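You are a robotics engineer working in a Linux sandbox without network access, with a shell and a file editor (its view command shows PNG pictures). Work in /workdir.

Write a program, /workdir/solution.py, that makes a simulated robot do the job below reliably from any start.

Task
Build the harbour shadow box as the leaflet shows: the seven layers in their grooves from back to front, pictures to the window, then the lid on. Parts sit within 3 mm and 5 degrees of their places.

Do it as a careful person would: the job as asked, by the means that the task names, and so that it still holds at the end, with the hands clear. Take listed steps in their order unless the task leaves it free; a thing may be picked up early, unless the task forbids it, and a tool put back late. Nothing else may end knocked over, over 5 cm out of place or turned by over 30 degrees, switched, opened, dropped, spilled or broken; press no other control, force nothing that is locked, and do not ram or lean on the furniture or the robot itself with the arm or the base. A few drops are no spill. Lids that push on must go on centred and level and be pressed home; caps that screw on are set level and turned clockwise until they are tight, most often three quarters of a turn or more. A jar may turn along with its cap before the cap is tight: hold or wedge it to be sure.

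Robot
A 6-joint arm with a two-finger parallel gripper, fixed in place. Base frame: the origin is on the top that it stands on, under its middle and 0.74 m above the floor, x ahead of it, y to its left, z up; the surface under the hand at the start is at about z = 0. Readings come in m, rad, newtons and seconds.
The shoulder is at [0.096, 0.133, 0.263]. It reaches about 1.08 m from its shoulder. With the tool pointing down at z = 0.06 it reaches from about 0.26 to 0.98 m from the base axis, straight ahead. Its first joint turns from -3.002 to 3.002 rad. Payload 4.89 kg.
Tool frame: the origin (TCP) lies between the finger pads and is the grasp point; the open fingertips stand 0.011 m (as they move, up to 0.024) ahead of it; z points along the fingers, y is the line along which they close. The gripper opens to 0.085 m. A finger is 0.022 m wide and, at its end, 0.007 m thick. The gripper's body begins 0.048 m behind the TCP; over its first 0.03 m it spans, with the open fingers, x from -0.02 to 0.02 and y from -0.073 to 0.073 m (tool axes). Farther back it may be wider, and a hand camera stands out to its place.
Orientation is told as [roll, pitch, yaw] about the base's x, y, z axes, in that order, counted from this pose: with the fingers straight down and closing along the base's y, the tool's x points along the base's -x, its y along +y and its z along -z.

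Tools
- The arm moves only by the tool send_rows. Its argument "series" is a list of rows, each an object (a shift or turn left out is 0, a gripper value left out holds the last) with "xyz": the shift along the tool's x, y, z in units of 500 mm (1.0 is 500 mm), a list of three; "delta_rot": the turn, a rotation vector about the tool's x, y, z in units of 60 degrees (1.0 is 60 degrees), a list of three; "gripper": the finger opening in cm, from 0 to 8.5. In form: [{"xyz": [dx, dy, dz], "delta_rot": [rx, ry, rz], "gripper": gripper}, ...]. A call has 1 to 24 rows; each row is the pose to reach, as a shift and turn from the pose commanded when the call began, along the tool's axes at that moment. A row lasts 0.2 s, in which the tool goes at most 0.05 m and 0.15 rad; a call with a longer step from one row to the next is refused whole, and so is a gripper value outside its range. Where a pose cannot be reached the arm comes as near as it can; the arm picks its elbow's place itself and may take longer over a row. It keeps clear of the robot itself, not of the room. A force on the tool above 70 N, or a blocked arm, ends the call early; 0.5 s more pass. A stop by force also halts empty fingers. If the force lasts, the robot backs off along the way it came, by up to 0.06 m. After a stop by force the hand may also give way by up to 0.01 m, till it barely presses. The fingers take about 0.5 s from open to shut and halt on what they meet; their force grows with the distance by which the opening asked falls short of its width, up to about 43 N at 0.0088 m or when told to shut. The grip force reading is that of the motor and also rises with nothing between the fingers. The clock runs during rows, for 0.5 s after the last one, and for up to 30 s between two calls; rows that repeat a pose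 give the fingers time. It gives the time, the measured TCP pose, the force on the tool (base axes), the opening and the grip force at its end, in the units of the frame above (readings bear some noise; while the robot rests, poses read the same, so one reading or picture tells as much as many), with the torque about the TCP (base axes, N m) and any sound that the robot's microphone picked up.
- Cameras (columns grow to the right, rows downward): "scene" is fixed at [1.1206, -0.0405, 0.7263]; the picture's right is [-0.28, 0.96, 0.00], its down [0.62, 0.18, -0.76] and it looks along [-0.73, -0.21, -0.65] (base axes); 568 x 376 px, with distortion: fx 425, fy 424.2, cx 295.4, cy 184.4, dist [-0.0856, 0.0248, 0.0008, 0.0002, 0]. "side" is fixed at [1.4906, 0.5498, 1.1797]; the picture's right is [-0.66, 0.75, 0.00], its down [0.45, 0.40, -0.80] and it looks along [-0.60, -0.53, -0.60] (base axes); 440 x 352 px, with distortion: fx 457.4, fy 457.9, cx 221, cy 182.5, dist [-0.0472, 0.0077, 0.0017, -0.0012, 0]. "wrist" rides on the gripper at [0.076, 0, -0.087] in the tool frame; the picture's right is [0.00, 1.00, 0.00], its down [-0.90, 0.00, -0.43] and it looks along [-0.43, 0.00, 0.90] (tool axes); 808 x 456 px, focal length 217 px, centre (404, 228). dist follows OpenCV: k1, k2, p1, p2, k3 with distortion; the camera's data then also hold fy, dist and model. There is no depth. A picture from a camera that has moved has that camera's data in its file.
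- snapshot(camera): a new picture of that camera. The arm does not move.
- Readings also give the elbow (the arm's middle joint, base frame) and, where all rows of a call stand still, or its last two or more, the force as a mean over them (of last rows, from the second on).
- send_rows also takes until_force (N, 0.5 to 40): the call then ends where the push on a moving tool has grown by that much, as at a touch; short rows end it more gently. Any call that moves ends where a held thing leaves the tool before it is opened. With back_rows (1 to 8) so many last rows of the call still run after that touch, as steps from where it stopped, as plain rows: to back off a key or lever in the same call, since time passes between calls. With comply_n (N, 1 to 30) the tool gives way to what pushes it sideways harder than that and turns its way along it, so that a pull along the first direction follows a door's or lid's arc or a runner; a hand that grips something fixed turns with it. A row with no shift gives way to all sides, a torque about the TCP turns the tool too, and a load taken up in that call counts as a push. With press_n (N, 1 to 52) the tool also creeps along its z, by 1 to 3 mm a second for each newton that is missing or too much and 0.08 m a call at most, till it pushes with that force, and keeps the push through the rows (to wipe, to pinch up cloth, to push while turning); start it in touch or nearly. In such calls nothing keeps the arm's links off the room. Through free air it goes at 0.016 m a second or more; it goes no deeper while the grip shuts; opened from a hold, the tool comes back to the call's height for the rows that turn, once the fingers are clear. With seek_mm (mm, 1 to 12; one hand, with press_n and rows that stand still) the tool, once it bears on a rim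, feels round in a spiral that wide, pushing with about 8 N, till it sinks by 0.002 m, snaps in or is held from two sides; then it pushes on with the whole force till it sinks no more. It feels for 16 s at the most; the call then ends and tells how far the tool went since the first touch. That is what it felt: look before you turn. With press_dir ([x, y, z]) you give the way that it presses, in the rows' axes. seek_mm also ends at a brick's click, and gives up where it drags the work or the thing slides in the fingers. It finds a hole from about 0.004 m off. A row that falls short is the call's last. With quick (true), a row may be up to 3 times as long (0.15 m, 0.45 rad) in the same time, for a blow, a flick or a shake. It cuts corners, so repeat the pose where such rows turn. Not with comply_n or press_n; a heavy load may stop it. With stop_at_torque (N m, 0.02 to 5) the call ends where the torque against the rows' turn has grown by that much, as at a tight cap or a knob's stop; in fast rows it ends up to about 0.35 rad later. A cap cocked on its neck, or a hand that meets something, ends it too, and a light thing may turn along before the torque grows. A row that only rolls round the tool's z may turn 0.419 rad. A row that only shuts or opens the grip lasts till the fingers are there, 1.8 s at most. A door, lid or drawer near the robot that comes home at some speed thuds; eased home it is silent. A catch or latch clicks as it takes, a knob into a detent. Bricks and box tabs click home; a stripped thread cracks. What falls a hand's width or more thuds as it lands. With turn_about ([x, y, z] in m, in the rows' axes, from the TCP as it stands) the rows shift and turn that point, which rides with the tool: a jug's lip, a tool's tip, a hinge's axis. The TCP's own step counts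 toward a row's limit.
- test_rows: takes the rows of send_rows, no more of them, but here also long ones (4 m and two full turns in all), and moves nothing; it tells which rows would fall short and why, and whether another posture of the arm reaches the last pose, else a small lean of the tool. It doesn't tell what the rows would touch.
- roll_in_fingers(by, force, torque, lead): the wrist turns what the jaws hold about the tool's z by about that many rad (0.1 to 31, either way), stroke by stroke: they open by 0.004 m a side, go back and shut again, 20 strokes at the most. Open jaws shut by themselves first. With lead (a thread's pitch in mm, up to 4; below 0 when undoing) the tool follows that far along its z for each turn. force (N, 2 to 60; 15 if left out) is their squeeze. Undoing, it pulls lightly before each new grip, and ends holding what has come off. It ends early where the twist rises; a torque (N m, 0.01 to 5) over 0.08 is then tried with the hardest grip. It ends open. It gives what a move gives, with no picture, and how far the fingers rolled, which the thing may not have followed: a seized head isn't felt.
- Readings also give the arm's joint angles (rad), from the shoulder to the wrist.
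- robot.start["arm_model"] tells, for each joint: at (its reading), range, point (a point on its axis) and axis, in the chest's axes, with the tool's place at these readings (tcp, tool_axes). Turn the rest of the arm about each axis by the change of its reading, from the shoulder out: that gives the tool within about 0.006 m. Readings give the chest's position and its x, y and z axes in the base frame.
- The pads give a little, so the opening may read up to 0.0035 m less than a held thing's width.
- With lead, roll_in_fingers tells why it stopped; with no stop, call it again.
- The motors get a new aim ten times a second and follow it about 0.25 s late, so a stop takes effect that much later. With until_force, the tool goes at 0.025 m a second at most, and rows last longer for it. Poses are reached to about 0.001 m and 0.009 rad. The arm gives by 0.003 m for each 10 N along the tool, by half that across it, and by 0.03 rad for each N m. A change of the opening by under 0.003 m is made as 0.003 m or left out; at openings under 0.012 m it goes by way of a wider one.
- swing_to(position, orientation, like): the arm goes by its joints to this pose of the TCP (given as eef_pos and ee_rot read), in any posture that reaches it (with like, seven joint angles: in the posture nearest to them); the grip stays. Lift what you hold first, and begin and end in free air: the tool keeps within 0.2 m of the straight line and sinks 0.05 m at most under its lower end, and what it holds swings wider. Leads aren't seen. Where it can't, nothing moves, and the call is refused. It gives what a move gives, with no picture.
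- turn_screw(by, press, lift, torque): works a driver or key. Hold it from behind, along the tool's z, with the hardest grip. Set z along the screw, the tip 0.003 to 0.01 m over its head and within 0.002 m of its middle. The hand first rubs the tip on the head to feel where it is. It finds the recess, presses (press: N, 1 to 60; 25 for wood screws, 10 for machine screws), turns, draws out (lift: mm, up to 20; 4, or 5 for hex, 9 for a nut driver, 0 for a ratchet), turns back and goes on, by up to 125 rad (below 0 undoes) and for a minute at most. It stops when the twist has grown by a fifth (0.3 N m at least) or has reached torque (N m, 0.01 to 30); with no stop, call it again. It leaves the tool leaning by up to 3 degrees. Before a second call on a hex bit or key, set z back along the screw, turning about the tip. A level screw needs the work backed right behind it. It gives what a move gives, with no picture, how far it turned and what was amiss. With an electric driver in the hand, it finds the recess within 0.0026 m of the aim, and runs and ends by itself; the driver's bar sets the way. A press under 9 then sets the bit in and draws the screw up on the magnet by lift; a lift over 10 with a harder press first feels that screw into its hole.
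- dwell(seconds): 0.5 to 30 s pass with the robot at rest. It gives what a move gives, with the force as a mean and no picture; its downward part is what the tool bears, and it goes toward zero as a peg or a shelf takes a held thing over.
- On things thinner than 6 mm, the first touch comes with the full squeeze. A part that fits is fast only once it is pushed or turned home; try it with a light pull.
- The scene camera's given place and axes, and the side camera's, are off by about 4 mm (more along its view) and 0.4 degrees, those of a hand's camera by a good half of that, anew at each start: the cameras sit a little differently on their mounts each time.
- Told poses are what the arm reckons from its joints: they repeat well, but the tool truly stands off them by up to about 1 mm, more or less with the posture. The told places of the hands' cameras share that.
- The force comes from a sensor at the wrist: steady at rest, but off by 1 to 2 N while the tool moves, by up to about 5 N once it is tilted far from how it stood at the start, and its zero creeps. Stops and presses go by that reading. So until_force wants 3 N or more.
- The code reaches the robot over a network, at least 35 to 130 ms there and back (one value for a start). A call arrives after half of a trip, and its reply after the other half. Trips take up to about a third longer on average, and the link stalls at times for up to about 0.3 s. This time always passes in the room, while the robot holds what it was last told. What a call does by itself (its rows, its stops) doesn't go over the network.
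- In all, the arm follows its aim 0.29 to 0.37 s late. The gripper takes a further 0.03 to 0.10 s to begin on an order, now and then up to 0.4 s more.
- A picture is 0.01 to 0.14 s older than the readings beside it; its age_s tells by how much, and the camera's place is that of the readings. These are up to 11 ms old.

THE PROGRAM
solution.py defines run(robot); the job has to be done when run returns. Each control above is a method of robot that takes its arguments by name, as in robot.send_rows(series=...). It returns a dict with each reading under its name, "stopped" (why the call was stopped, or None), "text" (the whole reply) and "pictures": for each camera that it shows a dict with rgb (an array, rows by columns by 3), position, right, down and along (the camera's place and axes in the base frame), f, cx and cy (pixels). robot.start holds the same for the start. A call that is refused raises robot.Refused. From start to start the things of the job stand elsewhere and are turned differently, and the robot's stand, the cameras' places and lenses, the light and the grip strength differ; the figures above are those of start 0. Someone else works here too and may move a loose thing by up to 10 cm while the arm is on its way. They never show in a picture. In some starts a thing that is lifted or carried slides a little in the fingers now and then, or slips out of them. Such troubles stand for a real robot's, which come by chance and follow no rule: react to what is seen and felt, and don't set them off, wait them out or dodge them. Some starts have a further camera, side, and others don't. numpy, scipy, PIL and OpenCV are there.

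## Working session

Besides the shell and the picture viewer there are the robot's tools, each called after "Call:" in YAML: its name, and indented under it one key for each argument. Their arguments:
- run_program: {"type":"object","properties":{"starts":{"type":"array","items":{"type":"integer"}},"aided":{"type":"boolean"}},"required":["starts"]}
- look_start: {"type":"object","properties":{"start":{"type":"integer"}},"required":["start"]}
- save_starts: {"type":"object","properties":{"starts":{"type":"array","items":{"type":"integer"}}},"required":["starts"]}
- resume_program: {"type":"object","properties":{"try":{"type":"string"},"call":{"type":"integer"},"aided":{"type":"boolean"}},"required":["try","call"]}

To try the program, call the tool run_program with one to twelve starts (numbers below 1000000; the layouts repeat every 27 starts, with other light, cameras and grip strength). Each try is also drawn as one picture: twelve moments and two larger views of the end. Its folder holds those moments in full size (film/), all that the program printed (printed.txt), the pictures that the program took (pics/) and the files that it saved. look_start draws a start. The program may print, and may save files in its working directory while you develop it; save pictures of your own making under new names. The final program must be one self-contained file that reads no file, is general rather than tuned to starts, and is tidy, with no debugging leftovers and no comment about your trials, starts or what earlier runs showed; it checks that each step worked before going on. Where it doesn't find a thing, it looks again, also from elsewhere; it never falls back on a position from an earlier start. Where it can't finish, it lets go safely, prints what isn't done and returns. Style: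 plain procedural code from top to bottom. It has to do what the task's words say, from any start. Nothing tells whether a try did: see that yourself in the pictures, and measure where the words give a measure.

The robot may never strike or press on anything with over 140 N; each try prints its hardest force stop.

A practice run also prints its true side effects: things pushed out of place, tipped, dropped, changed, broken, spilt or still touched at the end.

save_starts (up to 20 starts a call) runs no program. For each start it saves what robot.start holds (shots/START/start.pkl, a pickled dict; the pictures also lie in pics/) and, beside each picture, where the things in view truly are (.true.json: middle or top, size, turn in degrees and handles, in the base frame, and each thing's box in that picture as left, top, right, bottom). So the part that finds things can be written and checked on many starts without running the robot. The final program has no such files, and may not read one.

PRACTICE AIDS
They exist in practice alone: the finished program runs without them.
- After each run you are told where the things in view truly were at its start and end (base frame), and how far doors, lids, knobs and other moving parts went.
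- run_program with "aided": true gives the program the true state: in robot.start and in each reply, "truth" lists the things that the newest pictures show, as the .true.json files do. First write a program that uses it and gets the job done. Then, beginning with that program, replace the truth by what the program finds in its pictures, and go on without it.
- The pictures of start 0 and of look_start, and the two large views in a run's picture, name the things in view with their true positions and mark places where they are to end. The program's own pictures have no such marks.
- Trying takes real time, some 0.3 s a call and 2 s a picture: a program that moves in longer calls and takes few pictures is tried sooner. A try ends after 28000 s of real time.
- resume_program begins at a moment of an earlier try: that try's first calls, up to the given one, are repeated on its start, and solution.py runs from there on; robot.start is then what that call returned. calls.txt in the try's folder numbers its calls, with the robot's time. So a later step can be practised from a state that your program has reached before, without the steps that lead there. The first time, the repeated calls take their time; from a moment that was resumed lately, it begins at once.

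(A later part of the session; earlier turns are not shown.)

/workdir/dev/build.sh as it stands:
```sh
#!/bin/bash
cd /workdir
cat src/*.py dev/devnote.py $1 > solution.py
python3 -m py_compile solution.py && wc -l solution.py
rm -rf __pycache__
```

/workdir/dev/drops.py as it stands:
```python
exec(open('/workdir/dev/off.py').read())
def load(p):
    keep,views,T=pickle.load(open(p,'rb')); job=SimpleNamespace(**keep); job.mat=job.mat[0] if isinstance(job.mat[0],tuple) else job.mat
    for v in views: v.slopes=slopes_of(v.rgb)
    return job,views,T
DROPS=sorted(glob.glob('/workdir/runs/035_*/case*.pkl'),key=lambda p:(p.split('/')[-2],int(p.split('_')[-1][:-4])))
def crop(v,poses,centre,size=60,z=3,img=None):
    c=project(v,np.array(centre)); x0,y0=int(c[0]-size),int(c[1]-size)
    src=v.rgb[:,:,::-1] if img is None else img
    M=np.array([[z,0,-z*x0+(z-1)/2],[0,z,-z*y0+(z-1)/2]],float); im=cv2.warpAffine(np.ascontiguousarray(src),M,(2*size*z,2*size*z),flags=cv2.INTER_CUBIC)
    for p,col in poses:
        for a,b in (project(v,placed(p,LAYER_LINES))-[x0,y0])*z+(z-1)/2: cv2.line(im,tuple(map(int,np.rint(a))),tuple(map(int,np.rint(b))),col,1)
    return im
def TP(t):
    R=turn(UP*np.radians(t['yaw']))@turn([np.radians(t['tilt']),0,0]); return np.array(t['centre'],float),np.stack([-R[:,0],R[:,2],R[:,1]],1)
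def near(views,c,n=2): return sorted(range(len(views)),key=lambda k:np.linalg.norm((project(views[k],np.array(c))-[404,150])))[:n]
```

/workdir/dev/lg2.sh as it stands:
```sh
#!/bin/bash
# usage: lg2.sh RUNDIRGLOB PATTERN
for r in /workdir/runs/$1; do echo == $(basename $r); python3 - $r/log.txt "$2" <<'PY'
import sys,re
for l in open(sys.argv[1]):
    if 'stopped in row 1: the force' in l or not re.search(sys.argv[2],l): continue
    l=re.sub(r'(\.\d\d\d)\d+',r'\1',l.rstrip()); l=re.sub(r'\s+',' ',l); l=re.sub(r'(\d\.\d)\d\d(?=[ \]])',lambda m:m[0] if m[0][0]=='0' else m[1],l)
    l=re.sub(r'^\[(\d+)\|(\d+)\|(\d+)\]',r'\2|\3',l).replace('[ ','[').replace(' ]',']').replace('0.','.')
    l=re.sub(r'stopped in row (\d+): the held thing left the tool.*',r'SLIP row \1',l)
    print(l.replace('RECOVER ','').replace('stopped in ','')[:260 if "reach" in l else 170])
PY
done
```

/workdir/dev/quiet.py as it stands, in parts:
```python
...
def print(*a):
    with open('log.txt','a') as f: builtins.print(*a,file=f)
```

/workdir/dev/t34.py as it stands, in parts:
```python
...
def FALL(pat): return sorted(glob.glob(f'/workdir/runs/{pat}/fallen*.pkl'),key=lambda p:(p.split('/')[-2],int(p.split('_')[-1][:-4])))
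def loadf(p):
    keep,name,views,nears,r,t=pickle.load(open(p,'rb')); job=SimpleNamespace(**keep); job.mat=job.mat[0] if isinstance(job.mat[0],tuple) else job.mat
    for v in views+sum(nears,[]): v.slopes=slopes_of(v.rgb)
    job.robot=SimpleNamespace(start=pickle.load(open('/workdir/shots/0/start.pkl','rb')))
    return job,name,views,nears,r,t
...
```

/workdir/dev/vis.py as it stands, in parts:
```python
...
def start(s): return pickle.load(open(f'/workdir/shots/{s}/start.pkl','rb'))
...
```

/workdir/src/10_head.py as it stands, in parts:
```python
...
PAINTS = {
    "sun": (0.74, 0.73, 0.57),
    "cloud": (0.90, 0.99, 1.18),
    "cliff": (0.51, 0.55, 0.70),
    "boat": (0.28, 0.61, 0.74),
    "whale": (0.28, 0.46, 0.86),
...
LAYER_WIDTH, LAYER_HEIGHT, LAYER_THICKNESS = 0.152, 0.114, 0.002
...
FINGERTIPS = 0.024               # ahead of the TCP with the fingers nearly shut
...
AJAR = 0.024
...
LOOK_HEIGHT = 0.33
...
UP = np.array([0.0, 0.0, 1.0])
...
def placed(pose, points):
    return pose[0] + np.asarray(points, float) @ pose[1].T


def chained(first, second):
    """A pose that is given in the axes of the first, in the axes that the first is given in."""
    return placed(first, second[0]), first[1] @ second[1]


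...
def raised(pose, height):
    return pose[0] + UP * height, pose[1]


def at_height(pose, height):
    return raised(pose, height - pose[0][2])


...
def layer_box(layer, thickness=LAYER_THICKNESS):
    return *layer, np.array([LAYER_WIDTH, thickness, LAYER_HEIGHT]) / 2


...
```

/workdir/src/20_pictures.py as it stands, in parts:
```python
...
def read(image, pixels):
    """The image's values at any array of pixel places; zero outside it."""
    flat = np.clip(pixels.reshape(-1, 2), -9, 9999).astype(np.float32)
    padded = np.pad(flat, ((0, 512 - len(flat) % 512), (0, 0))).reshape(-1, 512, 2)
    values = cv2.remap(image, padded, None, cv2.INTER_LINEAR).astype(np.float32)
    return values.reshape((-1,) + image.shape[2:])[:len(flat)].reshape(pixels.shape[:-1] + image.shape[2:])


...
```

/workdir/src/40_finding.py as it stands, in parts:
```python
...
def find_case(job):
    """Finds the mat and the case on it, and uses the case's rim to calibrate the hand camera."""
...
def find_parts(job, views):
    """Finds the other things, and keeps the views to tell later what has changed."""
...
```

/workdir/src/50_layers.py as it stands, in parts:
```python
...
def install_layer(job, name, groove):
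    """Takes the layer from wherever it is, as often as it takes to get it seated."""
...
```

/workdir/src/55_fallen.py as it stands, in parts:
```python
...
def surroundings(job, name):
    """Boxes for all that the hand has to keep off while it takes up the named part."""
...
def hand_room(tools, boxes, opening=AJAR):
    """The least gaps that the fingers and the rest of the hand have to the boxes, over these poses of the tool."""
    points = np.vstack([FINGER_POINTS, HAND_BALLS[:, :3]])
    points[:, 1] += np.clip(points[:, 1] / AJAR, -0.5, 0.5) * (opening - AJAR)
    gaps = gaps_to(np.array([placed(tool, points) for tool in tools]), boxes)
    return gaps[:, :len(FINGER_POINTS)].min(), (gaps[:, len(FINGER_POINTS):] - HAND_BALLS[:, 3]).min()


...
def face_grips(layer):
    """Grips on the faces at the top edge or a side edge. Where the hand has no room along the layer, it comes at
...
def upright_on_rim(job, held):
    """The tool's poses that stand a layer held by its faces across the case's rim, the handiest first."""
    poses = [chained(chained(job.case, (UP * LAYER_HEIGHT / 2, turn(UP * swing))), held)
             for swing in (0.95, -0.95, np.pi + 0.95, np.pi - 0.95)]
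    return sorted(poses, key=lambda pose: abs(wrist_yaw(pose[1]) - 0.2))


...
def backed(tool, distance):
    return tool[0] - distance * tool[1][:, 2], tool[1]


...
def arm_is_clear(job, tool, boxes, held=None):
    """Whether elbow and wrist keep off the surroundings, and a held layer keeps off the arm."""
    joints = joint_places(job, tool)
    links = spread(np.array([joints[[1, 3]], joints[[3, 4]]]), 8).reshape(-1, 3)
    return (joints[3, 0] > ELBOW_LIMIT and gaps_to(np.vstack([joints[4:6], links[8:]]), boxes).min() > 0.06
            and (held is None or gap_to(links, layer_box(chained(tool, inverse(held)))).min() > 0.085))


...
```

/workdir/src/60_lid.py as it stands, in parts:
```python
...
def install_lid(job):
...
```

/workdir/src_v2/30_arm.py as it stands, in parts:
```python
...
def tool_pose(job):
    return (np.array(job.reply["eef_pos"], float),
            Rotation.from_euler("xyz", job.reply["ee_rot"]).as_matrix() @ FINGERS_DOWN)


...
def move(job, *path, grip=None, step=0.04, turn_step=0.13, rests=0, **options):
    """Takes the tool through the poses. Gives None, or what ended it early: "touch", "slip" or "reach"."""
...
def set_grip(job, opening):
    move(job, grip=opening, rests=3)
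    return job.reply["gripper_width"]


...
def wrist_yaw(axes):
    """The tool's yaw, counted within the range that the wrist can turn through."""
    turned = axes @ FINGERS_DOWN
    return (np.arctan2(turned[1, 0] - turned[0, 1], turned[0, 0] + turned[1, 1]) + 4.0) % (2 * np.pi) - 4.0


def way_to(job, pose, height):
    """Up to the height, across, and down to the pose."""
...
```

```bash
cat /tmp/bash_jobs.1000/40f7afce0647/stdout; grep -B1 -h "cannot" /tmp/o1 /tmp/o2
```

```text
036_start43/fallen_89 cloud 6 was [ 0. -1.  1.] [1. 1.] now [ 0. -1.  1.] [1. 1.] 28s
036_start43/fallen_131 cloud 0 was [-1.  0. -1.] [1. 1.] now [-1.  0. -1.] [1. 1.] 29s
036_start44/fallen_109 cliff 56 was [-0.  0. -1.] [1.   0.99] now [-0.  0. -1.] [1.   0.99] 26s
036_start44/fallen_195 whale 167 was [ 9. -1.  6.] [0.96 0.96] now [-1.  3.  1.] [0.9 0.9] 31s
036_start44/fallen_231 whale 167 was [10.  2.  5.] [0.93 0.93] now [-1.  2.  1.] [0.9 0.9] 31s
036_start44/fallen_268 whale 167 was [10.  2.  4.] [0.94 0.94] now [-0.  2. -0.] [0.9 0.9] 31s
036_start44/fallen_305 whale 167 was [10.  3.  1.] [0.89 0.9 ] now [-0.  3.  1.] [0.9 0.9] 32s
036_start44/fallen_346 whale 180 was [-1.  0. -0.] [1. 1.] now [-1.  0. -0.] [1. 1.] 34s
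036_start45/fallen_76 sun 90 was [ 3. -1. -0.] [ 1. -1.] now [ 3. -1.  2.] [1. 1.] 25s
036_start46/fallen_169 whale 17 was [-0. -0.  0.] [0.93 0.96] now [-0. -0.  0.] [0.93 0.96] 31s
036_start46/fallen_208 whale 16 was [-0. -1.  0.] [0.93 0.97] now [-0. -1.  0.] [0.93 0.97] 31s
036_start46/fallen_246 whale 16 was [-0. -1. -0.] [0.93 0.96] now [-0. -1. -0.] [0.93 0.96] 31s
036_start46/fallen_285 whale 12 was [-1. -1.  0.] [0.96 0.98] now [-1. -1.  0.] [0.96 0.98] 32s
036_start46/fallen_325 whale 6 was [-0. -1.  0.] [0.99 1.  ] now [ 0. -1.  0.] [0.99 1.  ] 28s
036_start46/fallen_363 whale 6 was [-0. -1.  1.] [0.99 1.  ] now [-0. -1.  1.] [0.99 1.  ] 29s
036_start46/fallen_402 whale 6 was [-0. -1. -0.] [0.99 1.  ] now [-0. -1. -0.] [0.99 1.  ] 28s
036_start46/fallen_440 whale 7 was [-0. -1.  0.] [0.99 0.99] now [-0. -1.  0.] [0.99 0.99] 29s
036_start46/fallen_478 whale 6 was [-0. -1.  0.] [0.99 1.  ] now [-0. -1.  0.] [0.99 1.  ] 30s
037_start47/fallen_92 cloud 84 was [-0. -1. -1.] [1.   0.95] now [-0. -1. -1.] [1.   0.95] 29s
037_start47/fallen_224 surf 0 was [-0. -0. -0.] [1. 1.] now [-0. -0. -0.] [1. 1.] 29s
037_start47/fallen_264 surf 0 was [-0. -0. -0.] [1. 1.] now [-0. -0. -0.] [1. 1.] 30s
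037_start48/fallen_152 whale 122 was [  3. -54.  85.] [-0.23  0.35] now [-0.  0. -1.] [-0.43 -0.43] 30s
037_start48/fallen_189 whale 122 was [  3. -54.  86.] [-0.23  0.35] now [-0.  0. -1.] [-0.43 -0.43] 29s
037_start48/fallen_226 whale 122 was [-0.  0. -0.] [-0.43 -0.43] now [-0.  0. -0.] [-0.43 -0.43] 30s
037_start48/fallen_266 whale 180 was [-0.  0. -1.] [1. 1.] now [-0.  0. -1.] [1. 1.] 32s
037_start48/fallen_353 kelp 65 was [50. 71. 62.] [-0.88 -0.21] now [-0. -0. -1.] [-0.54 -0.24] 34s
037_start48/fallen_390 kelp 65 was [46. 89. 42.] [-0.9  -0.51] now [-1. -0. -1.] [-0.55 -0.24] 33s
037_start48/fallen_430 kelp 65 was [59. 67. 69.] [-0.9  -0.21] now [-1. -0. -1.] [-0.55 -0.24] 33s
037_start49/fallen_109 sun 89 was None now None 35s
037_start49/fallen_144 sun 89 was None now None 36s
037_start49/fallen_179 sun 89 was None now None 35s
037_start50/fallen_136 boat 93 was [-1.  0.  0.] [1.   0.98] now [-1.  0.  0.] [1.   0.98] 31s
037_start50/fallen_241 kelp 15 was [ 1. -5.  0.] [0.99 0.99] now [ 1. -2.  0.] [1. 1.] 30s
037_start50/fallen_291 kelp 0 was [ 0.  1. -0.] [1. 1.] now [ 0.  1. -0.] [1. 1.] 30s
0 cliff 0 [-1. -0. -1.] [1. 1.] w 0.96 0.90 [0.44 0.15 0.   0.  ] 14s
1 boat 168 [-1.  5. -0.] [1. 1.] w 1.00 0.85 [0.3  0.15 0.01 0.  ] 15s
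2 whale 106 [-7.  3. -2.] [0.04 0.27] w -0.01 0.57 [0.42 0.17 0.01 0.  ] 15s
3 surf 98 [ 2. -5.  1.] [1. 1.] w 1.00 0.76 [ 0.3   0.17 -0.    0.  ] 16s
4 cloud 74 [-0. -0. -1.] [0.07 0.28] w 0.00 0.85 [0.24 0.26 0.   0.07] 15s
7 boat 122 [-0.  0. -0.] [1. 1.] w 1.00 0.82 [ 0.57  0.15 -0.    0.  ] 15s
8 cloud 43 [ 0. -2. -1.] [1. 1.] w 1.00 0.92 [ 0.54  0.15 -0.    0.  ] 14s
9 boat 57 [-1. -4. -3.] [1. 1.] w 1.00 0.84 [ 0.5   0.15 -0.    0.  ] 15s
10 whale 86 [ 0. -1.  0.] [0.01 0.08] w 0.03 0.72 [0.3  0.3  0.   0.03] 14s
11 surf 180 [-2. -0. -1.] [1. 1.] w 1.00 0.86 [ 0.24  0.15 -0.    0.  ] 14s
12 cloud 180 [-0.  1. -1.] [1. 1.] w 1.00 0.93 [ 0.42  0.01 -0.    0.  ] 13s
13 boat 126 [ 0.  0. -2.] [1. 1.] w 1.00 0.86 [0.51 0.15 0.   0.  ] 15s
14 cloud 43 [ 1. -3.  0.] [1. 1.] w 1.00 0.92 [ 0.55  0.15 -0.    0.  ] 15s
15 boat 180 [-0. -1. -0.] [1. 1.] w -0.00 0.86 [ 0.56  0.15 -0.    0.  ] 14s
16 whale 167 [  3. -13.  -2.] [0.95 0.95] w 1.00 0.72 [ 0.43  0.15 -0.01  0.  ] 15s
17 surf 26 [1. 1. 1.] [0.62 0.62] w 1.00 0.78 [0.55 0.15 0.   0.  ] 15s
18 sun 109 [-1. -0. -2.] [1. 1.] w 1.00 0.90 [ 0.4  0.3 -0.   0. ] 11s
```

```bash
cd /workdir; cat > src/90_run.py <<'EOF'


# ---------------------------------------------------------------- the job

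def let_go_safely(job):
    """Sets a held layer back into its stand, or the lid back where it was, and opens the fingers."""
    if job.reply["gripper_width"] < 0.001 or job.reply["grip_force"] < 10:
        return
    home = job.lid if job.todo == ["lid"] else job.homes.get(job.todo[0], job.last_known)
    rest = chained(home, job.held)
    if np.linalg.norm(rest[0] - job.aim[0]) > 0.04:
        move(job, *way_to(job, raised(rest, 0.03), rest[0][2] + 0.17), step=0.03)
    for aside in (0, 0.001, -0.001, 0.002, -0.002):
        spot = rest[0] + aside * home[1][:, 1], rest[1]
        move(job, raised(spot, 0.02), step=0.01)
        move(job, spot, until_force=4)
        if job.aim[0][2] < rest[0][2] + 0.005:
            break
    set_grip(job, job.reply["gripper_width"] + 0.02)


def run(robot):
    job = SimpleNamespace(robot=robot, reply=robot.start, mount=np.zeros(6), searches=0, todo=[*PAINTS, "lid"])
    job.aim = tool_pose(job)
    try:
        set_grip(job, AJAR)
        find_parts(job, find_case(job))
        for groove, name in enumerate(PAINTS):
            install_layer(job, name, groove)
            job.todo.remove(name)
        install_lid(job)
        print("The shadow box is built.")
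    except (GiveUp, robot.Refused) as trouble:
        let_go_safely(job)
        print(f"Stopped: {trouble}. Not done: {', '.join(job.todo)}.")
    move(job, at_height(job.aim, max(job.aim[0][2], LOOK_HEIGHT)))
EOF
dev/build.sh dev/x8.py
```

```text
1696 solution.py
```

Call:
run_program:
  starts: [43,45,46,48,49,51]
  aided: true

```text
start 43: the program ran to its end; ended at 786 s after 478 calls; force stops 0; side effects: none; picture: runs/038_start43/film.png
truly, at the start (base frame, m): sun layer middle [0.205, -0.376, 0.066], turned -180.0 degrees; cloud layer middle [0.655, -0.211, 0.066], turned -180.0 degrees; cliff layer middle [0.655, -0.371, 0.066], turned -180.0 degrees; boat layer middle [0.205, -0.251, 0.066], turned -180.0 degrees; whale layer middle [0.655, -0.131, 0.066], turned 180.0 degrees; surf layer middle [0.205, -0.314, 0.066], turned -180.0 degrees; kelp layer middle [0.655, -0.291, 0.066], turned -180.0 degrees; shadow box lid middle [0.205, -0.15, 0.027], turned -180.0 degrees; shadow box case middle [0.43, -0.205, 0.078], turned -180.0 degrees; shadow box project board middle [0.43, -0.245, 0.013], turned -180.0 degrees
truly, at the end (base frame, m): sun layer middle [0.43, -0.244, 0.082], turned -180.0 degrees; cloud layer middle [0.43, -0.23, 0.082], turned -180.0 degrees; cliff layer middle [0.429, -0.217, 0.082], turned -180.0 degrees; boat layer middle [0.43, -0.205, 0.082], turned -180.0 degrees; whale layer middle [0.429, -0.192, 0.082], turned -180.0 degrees; surf layer middle [0.429, -0.179, 0.082], turned -180.0 degrees; kelp layer middle [0.43, -0.166, 0.082], turned -180.0 degrees; shadow box lid middle [0.242, -0.273, 0.043], turned 180.0 degrees; shadow box case middle [0.43, -0.205, 0.078], turned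 -180.0 degrees; shadow box leaflet middle [0.386, -0.515, 0.133], turned -179.0 degrees; shadow box project board middle [0.43, -0.245, 0.013], turned 180.0 degrees
Stopped: the lid cannot be got from under the robot's base. Not done: lid.

start 45: the program ran to its end; ended at 147 s after 84 calls; force stops 0; side effects: none; picture: runs/038_start45/film.png
truly, at the start (base frame, m): sun layer middle [0.204, -0.376, 0.066], turned -180.0 degrees; cloud layer middle [0.654, -0.211, 0.066], turned -180.0 degrees; cliff layer middle [0.654, -0.371, 0.066], turned -180.0 degrees; boat layer middle [0.204, -0.251, 0.066], turned -180.0 degrees; whale layer middle [0.654, -0.131, 0.066], turned -180.0 degrees; surf layer middle [0.204, -0.314, 0.066], turned -180.0 degrees; kelp layer middle [0.654, -0.291, 0.066], turned -180.0 degrees; shadow box lid middle [0.204, -0.15, 0.027], turned -180.0 degrees
truly, at the end (base frame, m): sun layer middle [0.204, -0.371, 0.026], turned -180.0 degrees; cloud layer middle [0.654, -0.211, 0.066], turned -180.0 degrees; cliff layer middle [0.654, -0.371, 0.066], turned -180.0 degrees; boat layer middle [0.204, -0.251, 0.066], turned -180.0 degrees; whale layer middle [0.654, -0.131, 0.066], turned -180.0 degrees; surf layer middle [0.204, -0.31, 0.066], turned -180.0 degrees; kelp layer middle [0.654, -0.291, 0.066], turned -180.0 degrees; shadow box lid middle [0.204, -0.15, 0.027], turned -180.0 degrees; shadow box leaflet middle [0.436, -0.518, 0.133], turned 179.0 degrees; shadow box case middle [0.429, -0.205, 0.078], turned -180.0 degrees; shadow box project board middle [0.429, -0.245, 0.013], turned -180.0 degrees
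Stopped: the sun layer lies where the hand cannot get at it. Not done: sun, cloud, cliff, boat, whale, surf, kelp, lid.

start 46: the program ran to its end; ended at 1184 s after 582 calls; force stops 0; side effects: none; picture: runs/038_start46/film.png
truly, at the start (base frame, m): sun layer middle [0.254, -0.426, 0.066], turned -180.0 degrees; cloud layer middle [0.704, -0.261, 0.066], turned -180.0 degrees; cliff layer middle [0.704, -0.421, 0.066], turned -180.0 degrees; boat layer middle [0.254, -0.301, 0.066], turned -180.0 degrees; whale layer middle [0.704, -0.181, 0.066], turned -180.0 degrees; surf layer middle [0.254, -0.364, 0.066], turned -180.0 degrees; kelp layer middle [0.704, -0.341, 0.066], turned -180.0 degrees; shadow box lid middle [0.254, -0.2, 0.027], turned -180.0 degrees; shadow box case middle [0.479, -0.255, 0.078], turned -180.0 degrees; shadow box project board middle [0.479, -0.295, 0.013], turned -180.0 degrees
truly, at the end (base frame, m): sun layer middle [0.478, -0.294, 0.082], turned 180.0 degrees; cloud layer middle [0.478, -0.28, 0.082], turned 180.0 degrees; cliff layer middle [0.479, -0.268, 0.082], turned 180.0 degrees; boat layer middle [0.479, -0.255, 0.082], turned -180.0 degrees; whale layer middle [0.479, -0.242, 0.082], turned 180.0 degrees; kelp layer middle [0.479, -0.215, 0.082], turned 180.0 degrees; shadow box lid middle [0.479, -0.255, 0.159], turned 180.0 degrees; shadow box case middle [0.479, -0.255, 0.078], turned 180.0 degrees; shadow box project board middle [0.479, -0.295, 0.013], turned -180.0 degrees; shadow box leaflet middle [0.477, -0.57, 0.133], turned -180.0 degrees
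The shadow box is built.

start 48: the program ran to its end; ended at 738 s after 378 calls; force stops 0; side effects: none; picture: runs/038_start48/film.png
truly, at the start (base frame, m): sun layer middle [0.255, -0.376, 0.066], turned -180.0 degrees; cloud layer middle [0.705, -0.211, 0.066], turned -180.0 degrees; cliff layer middle [0.705, -0.371, 0.066], turned -180.0 degrees; boat layer middle [0.255, -0.251, 0.066], turned -180.0 degrees; whale layer middle [0.705, -0.131, 0.066], turned 180.0 degrees; surf layer middle [0.255, -0.314, 0.066], turned -180.0 degrees; kelp layer middle [0.705, -0.291, 0.066], turned -180.0 degrees; shadow box lid middle [0.255, -0.15, 0.027], turned -180.0 degrees; shadow box case middle [0.48, -0.205, 0.078], turned -180.0 degrees; shadow box project board middle [0.48, -0.245, 0.013], turned -180.0 degrees
truly, at the end (base frame, m): sun layer middle [0.48, -0.244, 0.082], turned 180.0 degrees; cloud layer middle [0.48, -0.231, 0.082], turned -180.0 degrees; cliff layer middle [0.48, -0.218, 0.082], turned 180.0 degrees; boat layer middle [0.48, -0.205, 0.082], turned -180.0 degrees; whale layer middle [0.48, -0.192, 0.082], turned 180.0 degrees; surf layer middle [0.48, -0.179, 0.082], turned -180.0 degrees; kelp layer middle [0.48, -0.166, 0.082], turned -180.0 degrees; shadow box lid middle [0.48, -0.205, 0.159], turned 180.0 degrees; shadow box case middle [0.48, -0.205, 0.078], turned 180.0 degrees; shadow box project board middle [0.48, -0.245, 0.013], turned 180.0 degrees; shadow box leaflet middle [0.487, -0.516, 0.133], turned -179.0 degrees
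The shadow box is built.

start 49: the program ran to its end; ended at 781 s after 413 calls; force stops 0; side effects: none; picture: runs/038_start49/film.png
truly, at the start (base frame, m): sun layer middle [0.254, -0.376, 0.066], turned -180.0 degrees; cloud layer middle [0.704, -0.211, 0.066], turned -180.0 degrees; cliff layer middle [0.704, -0.371, 0.066], turned -180.0 degrees; boat layer middle [0.254, -0.251, 0.066], turned -180.0 degrees; whale layer middle [0.704, -0.131, 0.066], turned -180.0 degrees; surf layer middle [0.254, -0.314, 0.066], turned -180.0 degrees; kelp layer middle [0.704, -0.291, 0.066], turned -180.0 degrees; shadow box lid middle [0.254, -0.15, 0.027], turned -180.0 degrees; shadow box case middle [0.479, -0.205, 0.078], turned -180.0 degrees
truly, at the end (base frame, m): sun layer middle [0.479, -0.244, 0.082], turned 180.0 degrees; cloud layer middle [0.48, -0.231, 0.082], turned 180.0 degrees; cliff layer middle [0.479, -0.218, 0.082], turned -180.0 degrees; boat layer middle [0.479, -0.205, 0.082], turned 180.0 degrees; whale layer middle [0.48, -0.192, 0.082], turned 180.0 degrees; surf layer middle [0.479, -0.179, 0.082], turned 180.0 degrees; kelp layer middle [0.48, -0.166, 0.082], turned 180.0 degrees; shadow box lid middle [0.479, -0.205, 0.159], turned 180.0 degrees; shadow box case middle [0.48, -0.205, 0.078], turned 180.0 degrees; shadow box project board middle [0.479, -0.245, 0.013], turned -180.0 degrees; shadow box leaflet middle [0.429, -0.511, 0.133], turned 180.0 degrees
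The shadow box is built.

start 51: the program ran to its end; ended at 794 s after 430 calls; force stops 0; side effects: none; picture: runs/038_start51/film.png
truly, at the start (base frame, m): sun layer middle [0.254, -0.426, 0.066], turned -180.0 degrees; cloud layer middle [0.704, -0.261, 0.066], turned -180.0 degrees; cliff layer middle [0.704, -0.421, 0.066], turned -180.0 degrees; boat layer middle [0.254, -0.301, 0.066], turned -180.0 degrees; whale layer middle [0.704, -0.181, 0.066], turned -180.0 degrees; surf layer middle [0.254, -0.364, 0.066], turned -180.0 degrees; kelp layer middle [0.704, -0.341, 0.066], turned -180.0 degrees; shadow box lid middle [0.254, -0.2, 0.027], turned -180.0 degrees; shadow box case middle [0.479, -0.255, 0.078], turned -180.0 degrees; shadow box project board middle [0.479, -0.295, 0.013], turned -180.0 degrees
truly, at the end (base frame, m): sun layer middle [0.48, -0.294, 0.082], turned -180.0 degrees; cloud layer middle [0.479, -0.281, 0.082], turned -180.0 degrees; cliff layer middle [0.48, -0.268, 0.082], turned -180.0 degrees; boat layer middle [0.48, -0.255, 0.082], turned -180.0 degrees; whale layer middle [0.479, -0.242, 0.082], turned -180.0 degrees; surf layer middle [0.48, -0.229, 0.082], turned -180.0 degrees; kelp layer middle [0.48, -0.216, 0.082], turned -180.0 degrees; shadow box lid middle [0.338, -0.231, 0.094], turned 170.0 degrees; cotton cloth middle [1.018, -0.247, 0.019], its own corners [[1.13, -0.319, 0.015], [1.094, -0.222, 0.001], [1.086, -0.113, 0.001], [0.912, -0.293, 0.001]], 31% lying open
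Stopped: the lid was not found. Not done: lid.
```

```bash
cd /workdir; dev/lg2.sh '038_start43' 'lid|way out|SLIP|left the tool|Error' | tail -22; dev/lg2.sh '038_start51' 'lid|way out|Error' | tail -22; dev/lg2.sh '038_start45' 'FALLEN|TRUE|STOP|RECOVER|TEST|Error' | tail -12
```

```text
424|147 lid [.385 -.185 .14] [.390 -.183 .121] -3.1 .421
424|147 lid [.48 -.185 .14] [.487 -.185 .129] -.035 .285
424|147 lid [.48 -.185 .14] [.484 -.180 .124] .191 .296
424|147 lid [.48 -.185 .14] [.485 -.182 .117] .226 .263
425|148 TRUE lid lies ([.206, -.176, .027], 179.0, 0, [.009, .045]) found [.205 -.175 .020]
429|150 lid close [.205 -.175 .020] [-.008 -.014 -.008] 1.0
430|151 TRUE lid [.206 -.176 .027] 179.0 0 [.009 .045] seen [.205 -.175 .020] [-.014 .008 .999]
431|151 lid grip 0 .44
435|151 way out [. -.11 .]
437|151 STOP [.299 -.254 .211] [-.003 .433 -.01] [. -1.3 -1.2] .0 .0 row 6: SELF DROP the held thing left the tool
442|153 lid close [.205 -.172 .026] [-.170 -.013 .063] .347
446|155 lid close [.205 -.174 .020] [-.414 -.011 .041] .303
464|164 lid [.245 -.27 .05] [.242 -.272 .036] .0 1.0
464|164 lid [.245 -.27 .05] [.242 -.272 .036] 3.1 1.0
464|164 lid [.245 -.27 .05] [.242 -.271 .036] -.0 1.0
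464|164 lid [.48 -.185 .14] [.491 -.185 .129] -.039 .33
464|164 lid [.48 -.185 .14] [.484 -.182 .121] .209 .27
464|164 lid [.48 -.185 .14] [.487 -.178 .122] .107 .317
465|165 TRUE lid lies ([.242, -.273, .043], 18.0, 0, [.025, .061]) found [.242 -.272 .036]
469|167 lid close [.242 -.272 .036] [-.001 .009 -.000] 1.0
470|168 TRUE lid [.242 -.273 .043] 18.0 0 [.025 .061] seen [.242 -.272 .036] [.009 .001 1.]
471|168 lid grip 0 .3
343|125 TRUE slide [.390 .738 -.200] .114 90 1.0
356|129 lid close [.253 -.200 .021] [-.002 -.000 .000] 1.0
357|130 TRUE lid [.254 -.2 .027] -18.0 0 [.009 .045] seen [.253 -.200 .021] [-.000 .002 1.]
358|130 lid grip 0 .44
361|130 way out [. . .]
368|132 lid close [.255 -.191 .008] [-.001 -.011 -.000] .422
372|134 lid close [.253 -.190 .008] [-.033 -. -.000] .461
390|143 lid [.335 -.225 .1] [.332 -.225 .088] .015 .228
390|143 lid [.335 -.225 .1] [.335 -.224 .088] -3.1 .215
390|143 lid [.335 -.225 .1] [.335 -.224 .078] 2.9 .162
390|143 lid [.905 -.24 .03] [.899 -.245 .016] .529 .33
390|143 lid [.905 -.24 .03] [.907 -.248 .000] .263 .416
390|143 lid [.905 -.24 .03] [.895 -.235 .017] .002 .657
391|144 TRUE lid lies ([.338, -.231, .094], 17.0, 64, [.006, .181]) found None
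409|153 lid [.33 -.225 .1] [.332 -.222 .080] 1.3 .174
409|153 lid [.33 -.225 .1] [.335 -.231 .077] 2.91 .193
409|153 lid [.33 -.225 .1] [.332 -.229 .061] 2.8 .227
410|154 TRUE lid lies ([.338, -.231, .094], 17.0, 64, [.006, .181]) found None
428|163 lid [.335 -.225 .1] [.336 -.231 .085] 1.3 .286
428|163 lid [.335 -.225 .1] [.336 -.229 .081] 1.4 .268
428|163 lid [.335 -.225 .1] [.336 -.223 .079] 1.4 .273
429|164 TRUE lid lies ([.338, -.231, .094], 17.0, 64, [.006, .181]) found None
== 038_start45
46|21 STOP [.204 -.376 .262] [. -.002 .007] [-1.2 . .1] .0 28.2 row 5: SELF DROP the held thing left the tool
69|32 FALLEN far [.204 -.370 .025] [.009 .016 -.999] [.001 .999 .016] .801 [.29 .15 -.003 .]
77|36 FALLEN near [.204 -.370 .025] [.001 .010 -.999] [-.000 .999 .010] .856 [.289 .15 -.003 .]
79|38 TRUE found sun [.204 -.371 .026] -18.0 180 [.025 .027] off [-.128 -.329 -.496] n,u [.999 .999]
80|38 TEST 23 would fall short: row 17, 18, 20, 21 (row 17: joint 6 at its end (1 is at the shoulder); short by .005 m and .087 rad; another p
81|38 TEST 23 would fall short: row 19, 20 (row 19: joint 6 at its end (1 is at the shoulder); short by .0 m and .244 rad; another posture of
82|38 TEST 23 would fall short: row 17, 18, 20, 21 (row 17: joint 6 at its end (1 is at the shoulder); short by .005 m and .087 rad; another p
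83|38 TEST 23 would fall short: row 19, 20 (row 19: joint 6 at its end (1 is at the shoulder); short by .0 m and .244 rad; another posture of
```

```bash
cd /workdir; python3 - <<'EOF'
exec(open('/workdir/dev/off.py').read())
ims=[]
for r in ('038_start43','038_start51','038_start45'):
    ps=sorted(glob.glob(f'runs/{r}/film/*'));print(ps[-4:])
    a=[p for p in sorted(glob.glob(f'runs/{r}/pics/*_wrist.png'))]
    ims.append(np.hstack([cv2.imread(p)[:400,100:700] for p in (a[-9:-6] if '51' in r else a[-3:])]))
cv2.imwrite('v/a.png',np.vstack(ims))
EOF
```

```text
['runs/038_start43/film/08_597s.png', 'runs/038_start43/film/09_642s.png', 'runs/038_start43/film/10_724s.png', 'runs/038_start43/film/11_786s.png']
['runs/038_start51/film/08_630s.png', 'runs/038_start51/film/09_689s.png', 'runs/038_start51/film/10_746s.png', 'runs/038_start51/film/11_794s.png']
['runs/038_start45/film/08_90s.png', 'runs/038_start45/film/09_121s.png', 'runs/038_start45/film/10_141s.png', 'runs/038_start45/film/11_147s.png']
```

View /workdir/v/a.png

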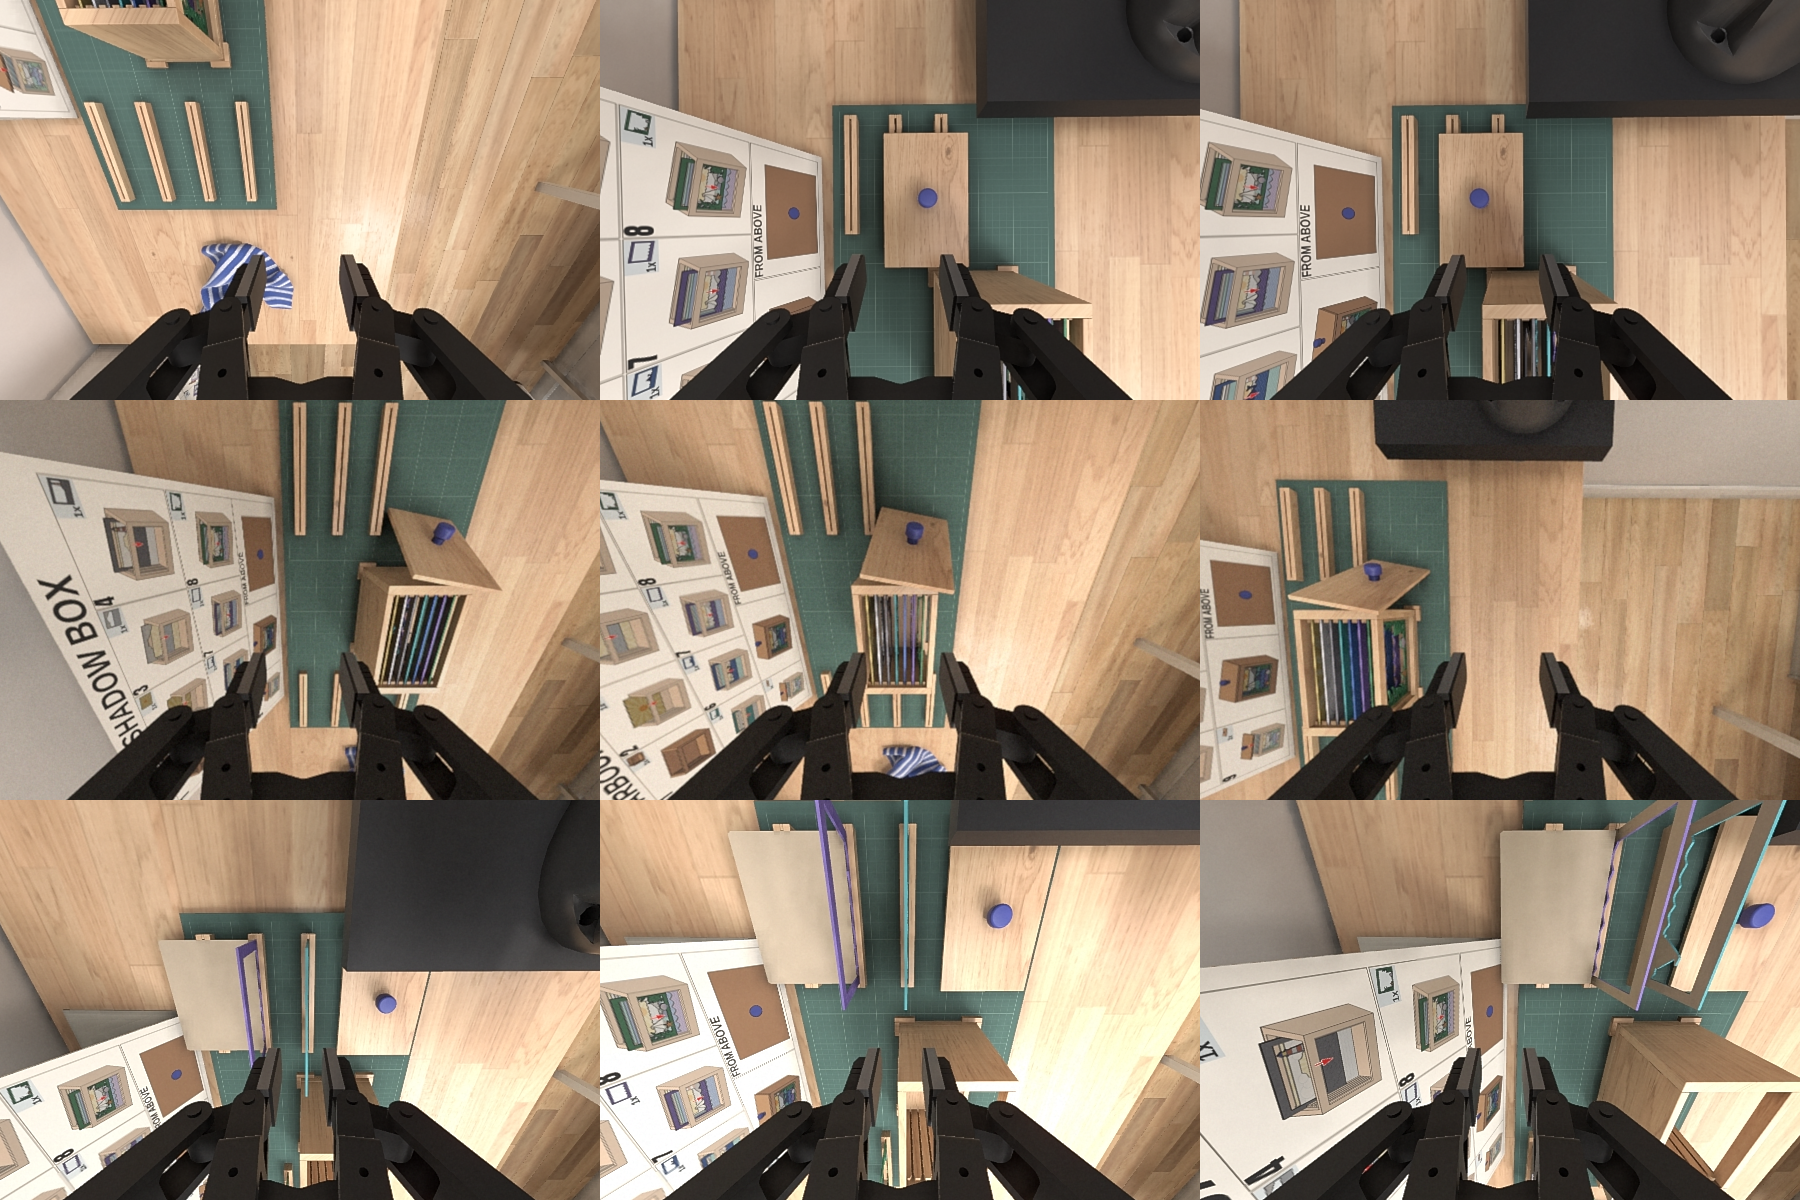

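```bash
cd /workdir; ls runs/03[678]*/lid_*.pkl; cat > dev/t44.py <<'EOF'
exec(open('/workdir/dev/t34.py').read().split("if __name__")[0])
job,name,views,nears,r,t=loadf(FALL('038_start45')[0])
layer=r; boxes=surroundings(job,name); n=0
from collections import Counter
C=Counter()
for grip in face_grips(layer):
    grasp=grip.path[0]; tips=placed(grip.held,UP*FINGERTIPS)
    key=('side%+d'%np.sign(tips[0]) if LAYER_WIDTH/2-abs(tips[0])<LAYER_HEIGHT/2-tips[2] else 'top')
    if grasp[1][2, 2] > 0.1 or not -3.6 < wrist_yaw(grasp[1]) < 1.85: C[key,'yaw']+=1; continue
    grip.start = backed(grasp, 0.035)
    fingers, hand = hand_room([backed(grasp, back) for back in (0.02, 0.01, 0)] + [grip.start], boxes, grip.opening)
    if not(fingers > grip.finger_room and hand > 0.002): C[key,'room',fingers>0.001,hand>0.002]+=1; continue
    descent = [raised(grip.start, height) for height in np.arange(0.015, 0.12, 0.015)]
    hand = min(hand, hand_room([grasp], [layer_box(layer)])[1], *hand_room(descent, boxes + [layer_box(layer)]),hand_room(grip.path[-1:], boxes, grip.opening)[1])
    if hand<=0.002: C[key,'descent']+=1; continue
    C[key,'ok']+=1
    print(key,tips*1000,grip.held[1][:,2],grasp[1][:,2],round(wrist_yaw(grasp[1]),2),round(grip.cost,2),round(fingers*1000,1),round(hand*1000,1),[ (int(arm_is_clear(job,grasp,boxes)),round(wrist_yaw(r[1]),1)) for r in upright_on_rim(job,grip.held)])
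print(C)
print(job.robot.start['arm_model']['range'])
EOF
python3 dev/t44.py | tail -40; grep -c TEST runs/038_start45/log.txt; grep TEST runs/038_start45/log.txt | cut -c1-170 | tail -12
```

```text
runs/037_start47/lid_360.pkl
runs/037_start50/lid_367.pkl
runs/038_start43/lid_386.pkl
runs/038_start43/lid_425.pkl
runs/038_start43/lid_465.pkl
runs/038_start49/lid_393.pkl
runs/038_start51/lid_391.pkl
runs/038_start51/lid_410.pkl
runs/038_start51/lid_429.pkl
side+1 [66.    0.   20.52] [-1.  0.  0.] [-0.64  0.01 -0.77] 1.57 3.23 1.3 8.0 [(1, np.float64(1.0)), (1, np.float64(-0.9)), (1, np.float64(2.2)), (1, np.float64(-2.2))]
side+1 [66.    0.   30.78] [-1.  0.  0.] [-0.64  0.01 -0.77] 1.57 3.27 1.4 8.1 [(1, np.float64(1.0)), (1, np.float64(-0.9)), (1, np.float64(2.2)), (1, np.float64(-2.2))]
side-1 [-67.34   0.   -46.04] [ 0.87  0.   -0.5 ] [ 0.56 -0.49 -0.67] -1.77 3.73 1.8 4.2 [(0, np.float64(1.0)), (0, np.float64(-0.9)), (0, np.float64(2.2)), (0, np.float64(-2.2))]
side-1 [-67.34   0.   -46.04] [ 0.87  0.   -0.5 ] [ 0.56 -0.49 -0.67] 1.37 3.63 1.8 4.2 [(0, np.float64(1.0)), (0, np.float64(-0.9)), (0, np.float64(2.2)), (0, np.float64(-2.2))]
side-1 [-66.     0.    30.78] [1. 0. 0.] [ 0.64  0.01 -0.76] -1.57 3.27 1.1 9.4 [(1, np.float64(1.0)), (1, np.float64(-0.9)), (1, np.float64(2.2)), (1, np.float64(-2.2))]
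side-1 [-66.     0.    30.78] [1. 0. 0.] [ 0.64  0.01 -0.76] 1.57 3.27 1.1 9.4 [(0, np.float64(1.0)), (0, np.float64(-0.9)), (0, np.float64(2.2)), (0, np.float64(-2.2))]
Counter({('top', 'room', np.False_, np.False_): 1850, ('side-1', 'room', np.False_, np.False_): 1087, ('side+1', 'room', np.False_, np.False_): 822, ('side+1', 'yaw'): 307, ('top', 'yaw'): 234, ('side-1', 'room', np.False_, np.True_): 63, ('side+1', 'room', np.False_, np.True_): 21, ('side-1', 'ok'): 4, ('side+1', 'ok'): 2, ('side+1', 'room', np.True_, np.False_): 2})
[[-2.96706, 2.96706], [-1.65806, 1.95477], [0.0, 0.0], [0.03491, 2.86234], [-1.15192, 4.76475], [-2.96706, 2.96706], [-3.05433, 3.05433]]
4
[127|80|38] TEST 23 would fall short: row 17, 18, 20, 21 (row 17: joint 6 at its end (1 is at the shoulder); short by 0.005 m and 0.087 rad; another p
[127|81|38] TEST 23 would fall short: row 19, 20 (row 19: joint 6 at its end (1 is at the shoulder); short by 0.0 m and 0.244 rad; another posture of 
[127|82|38] TEST 23 would fall short: row 17, 18, 20, 21 (row 17: joint 6 at its end (1 is at the shoulder); short by 0.005 m and 0.087 rad; another p
[127|83|38] TEST 23 would fall short: row 19, 20 (row 19: joint 6 at its end (1 is at the shoulder); short by 0.0 m and 0.244 rad; another posture of 
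```

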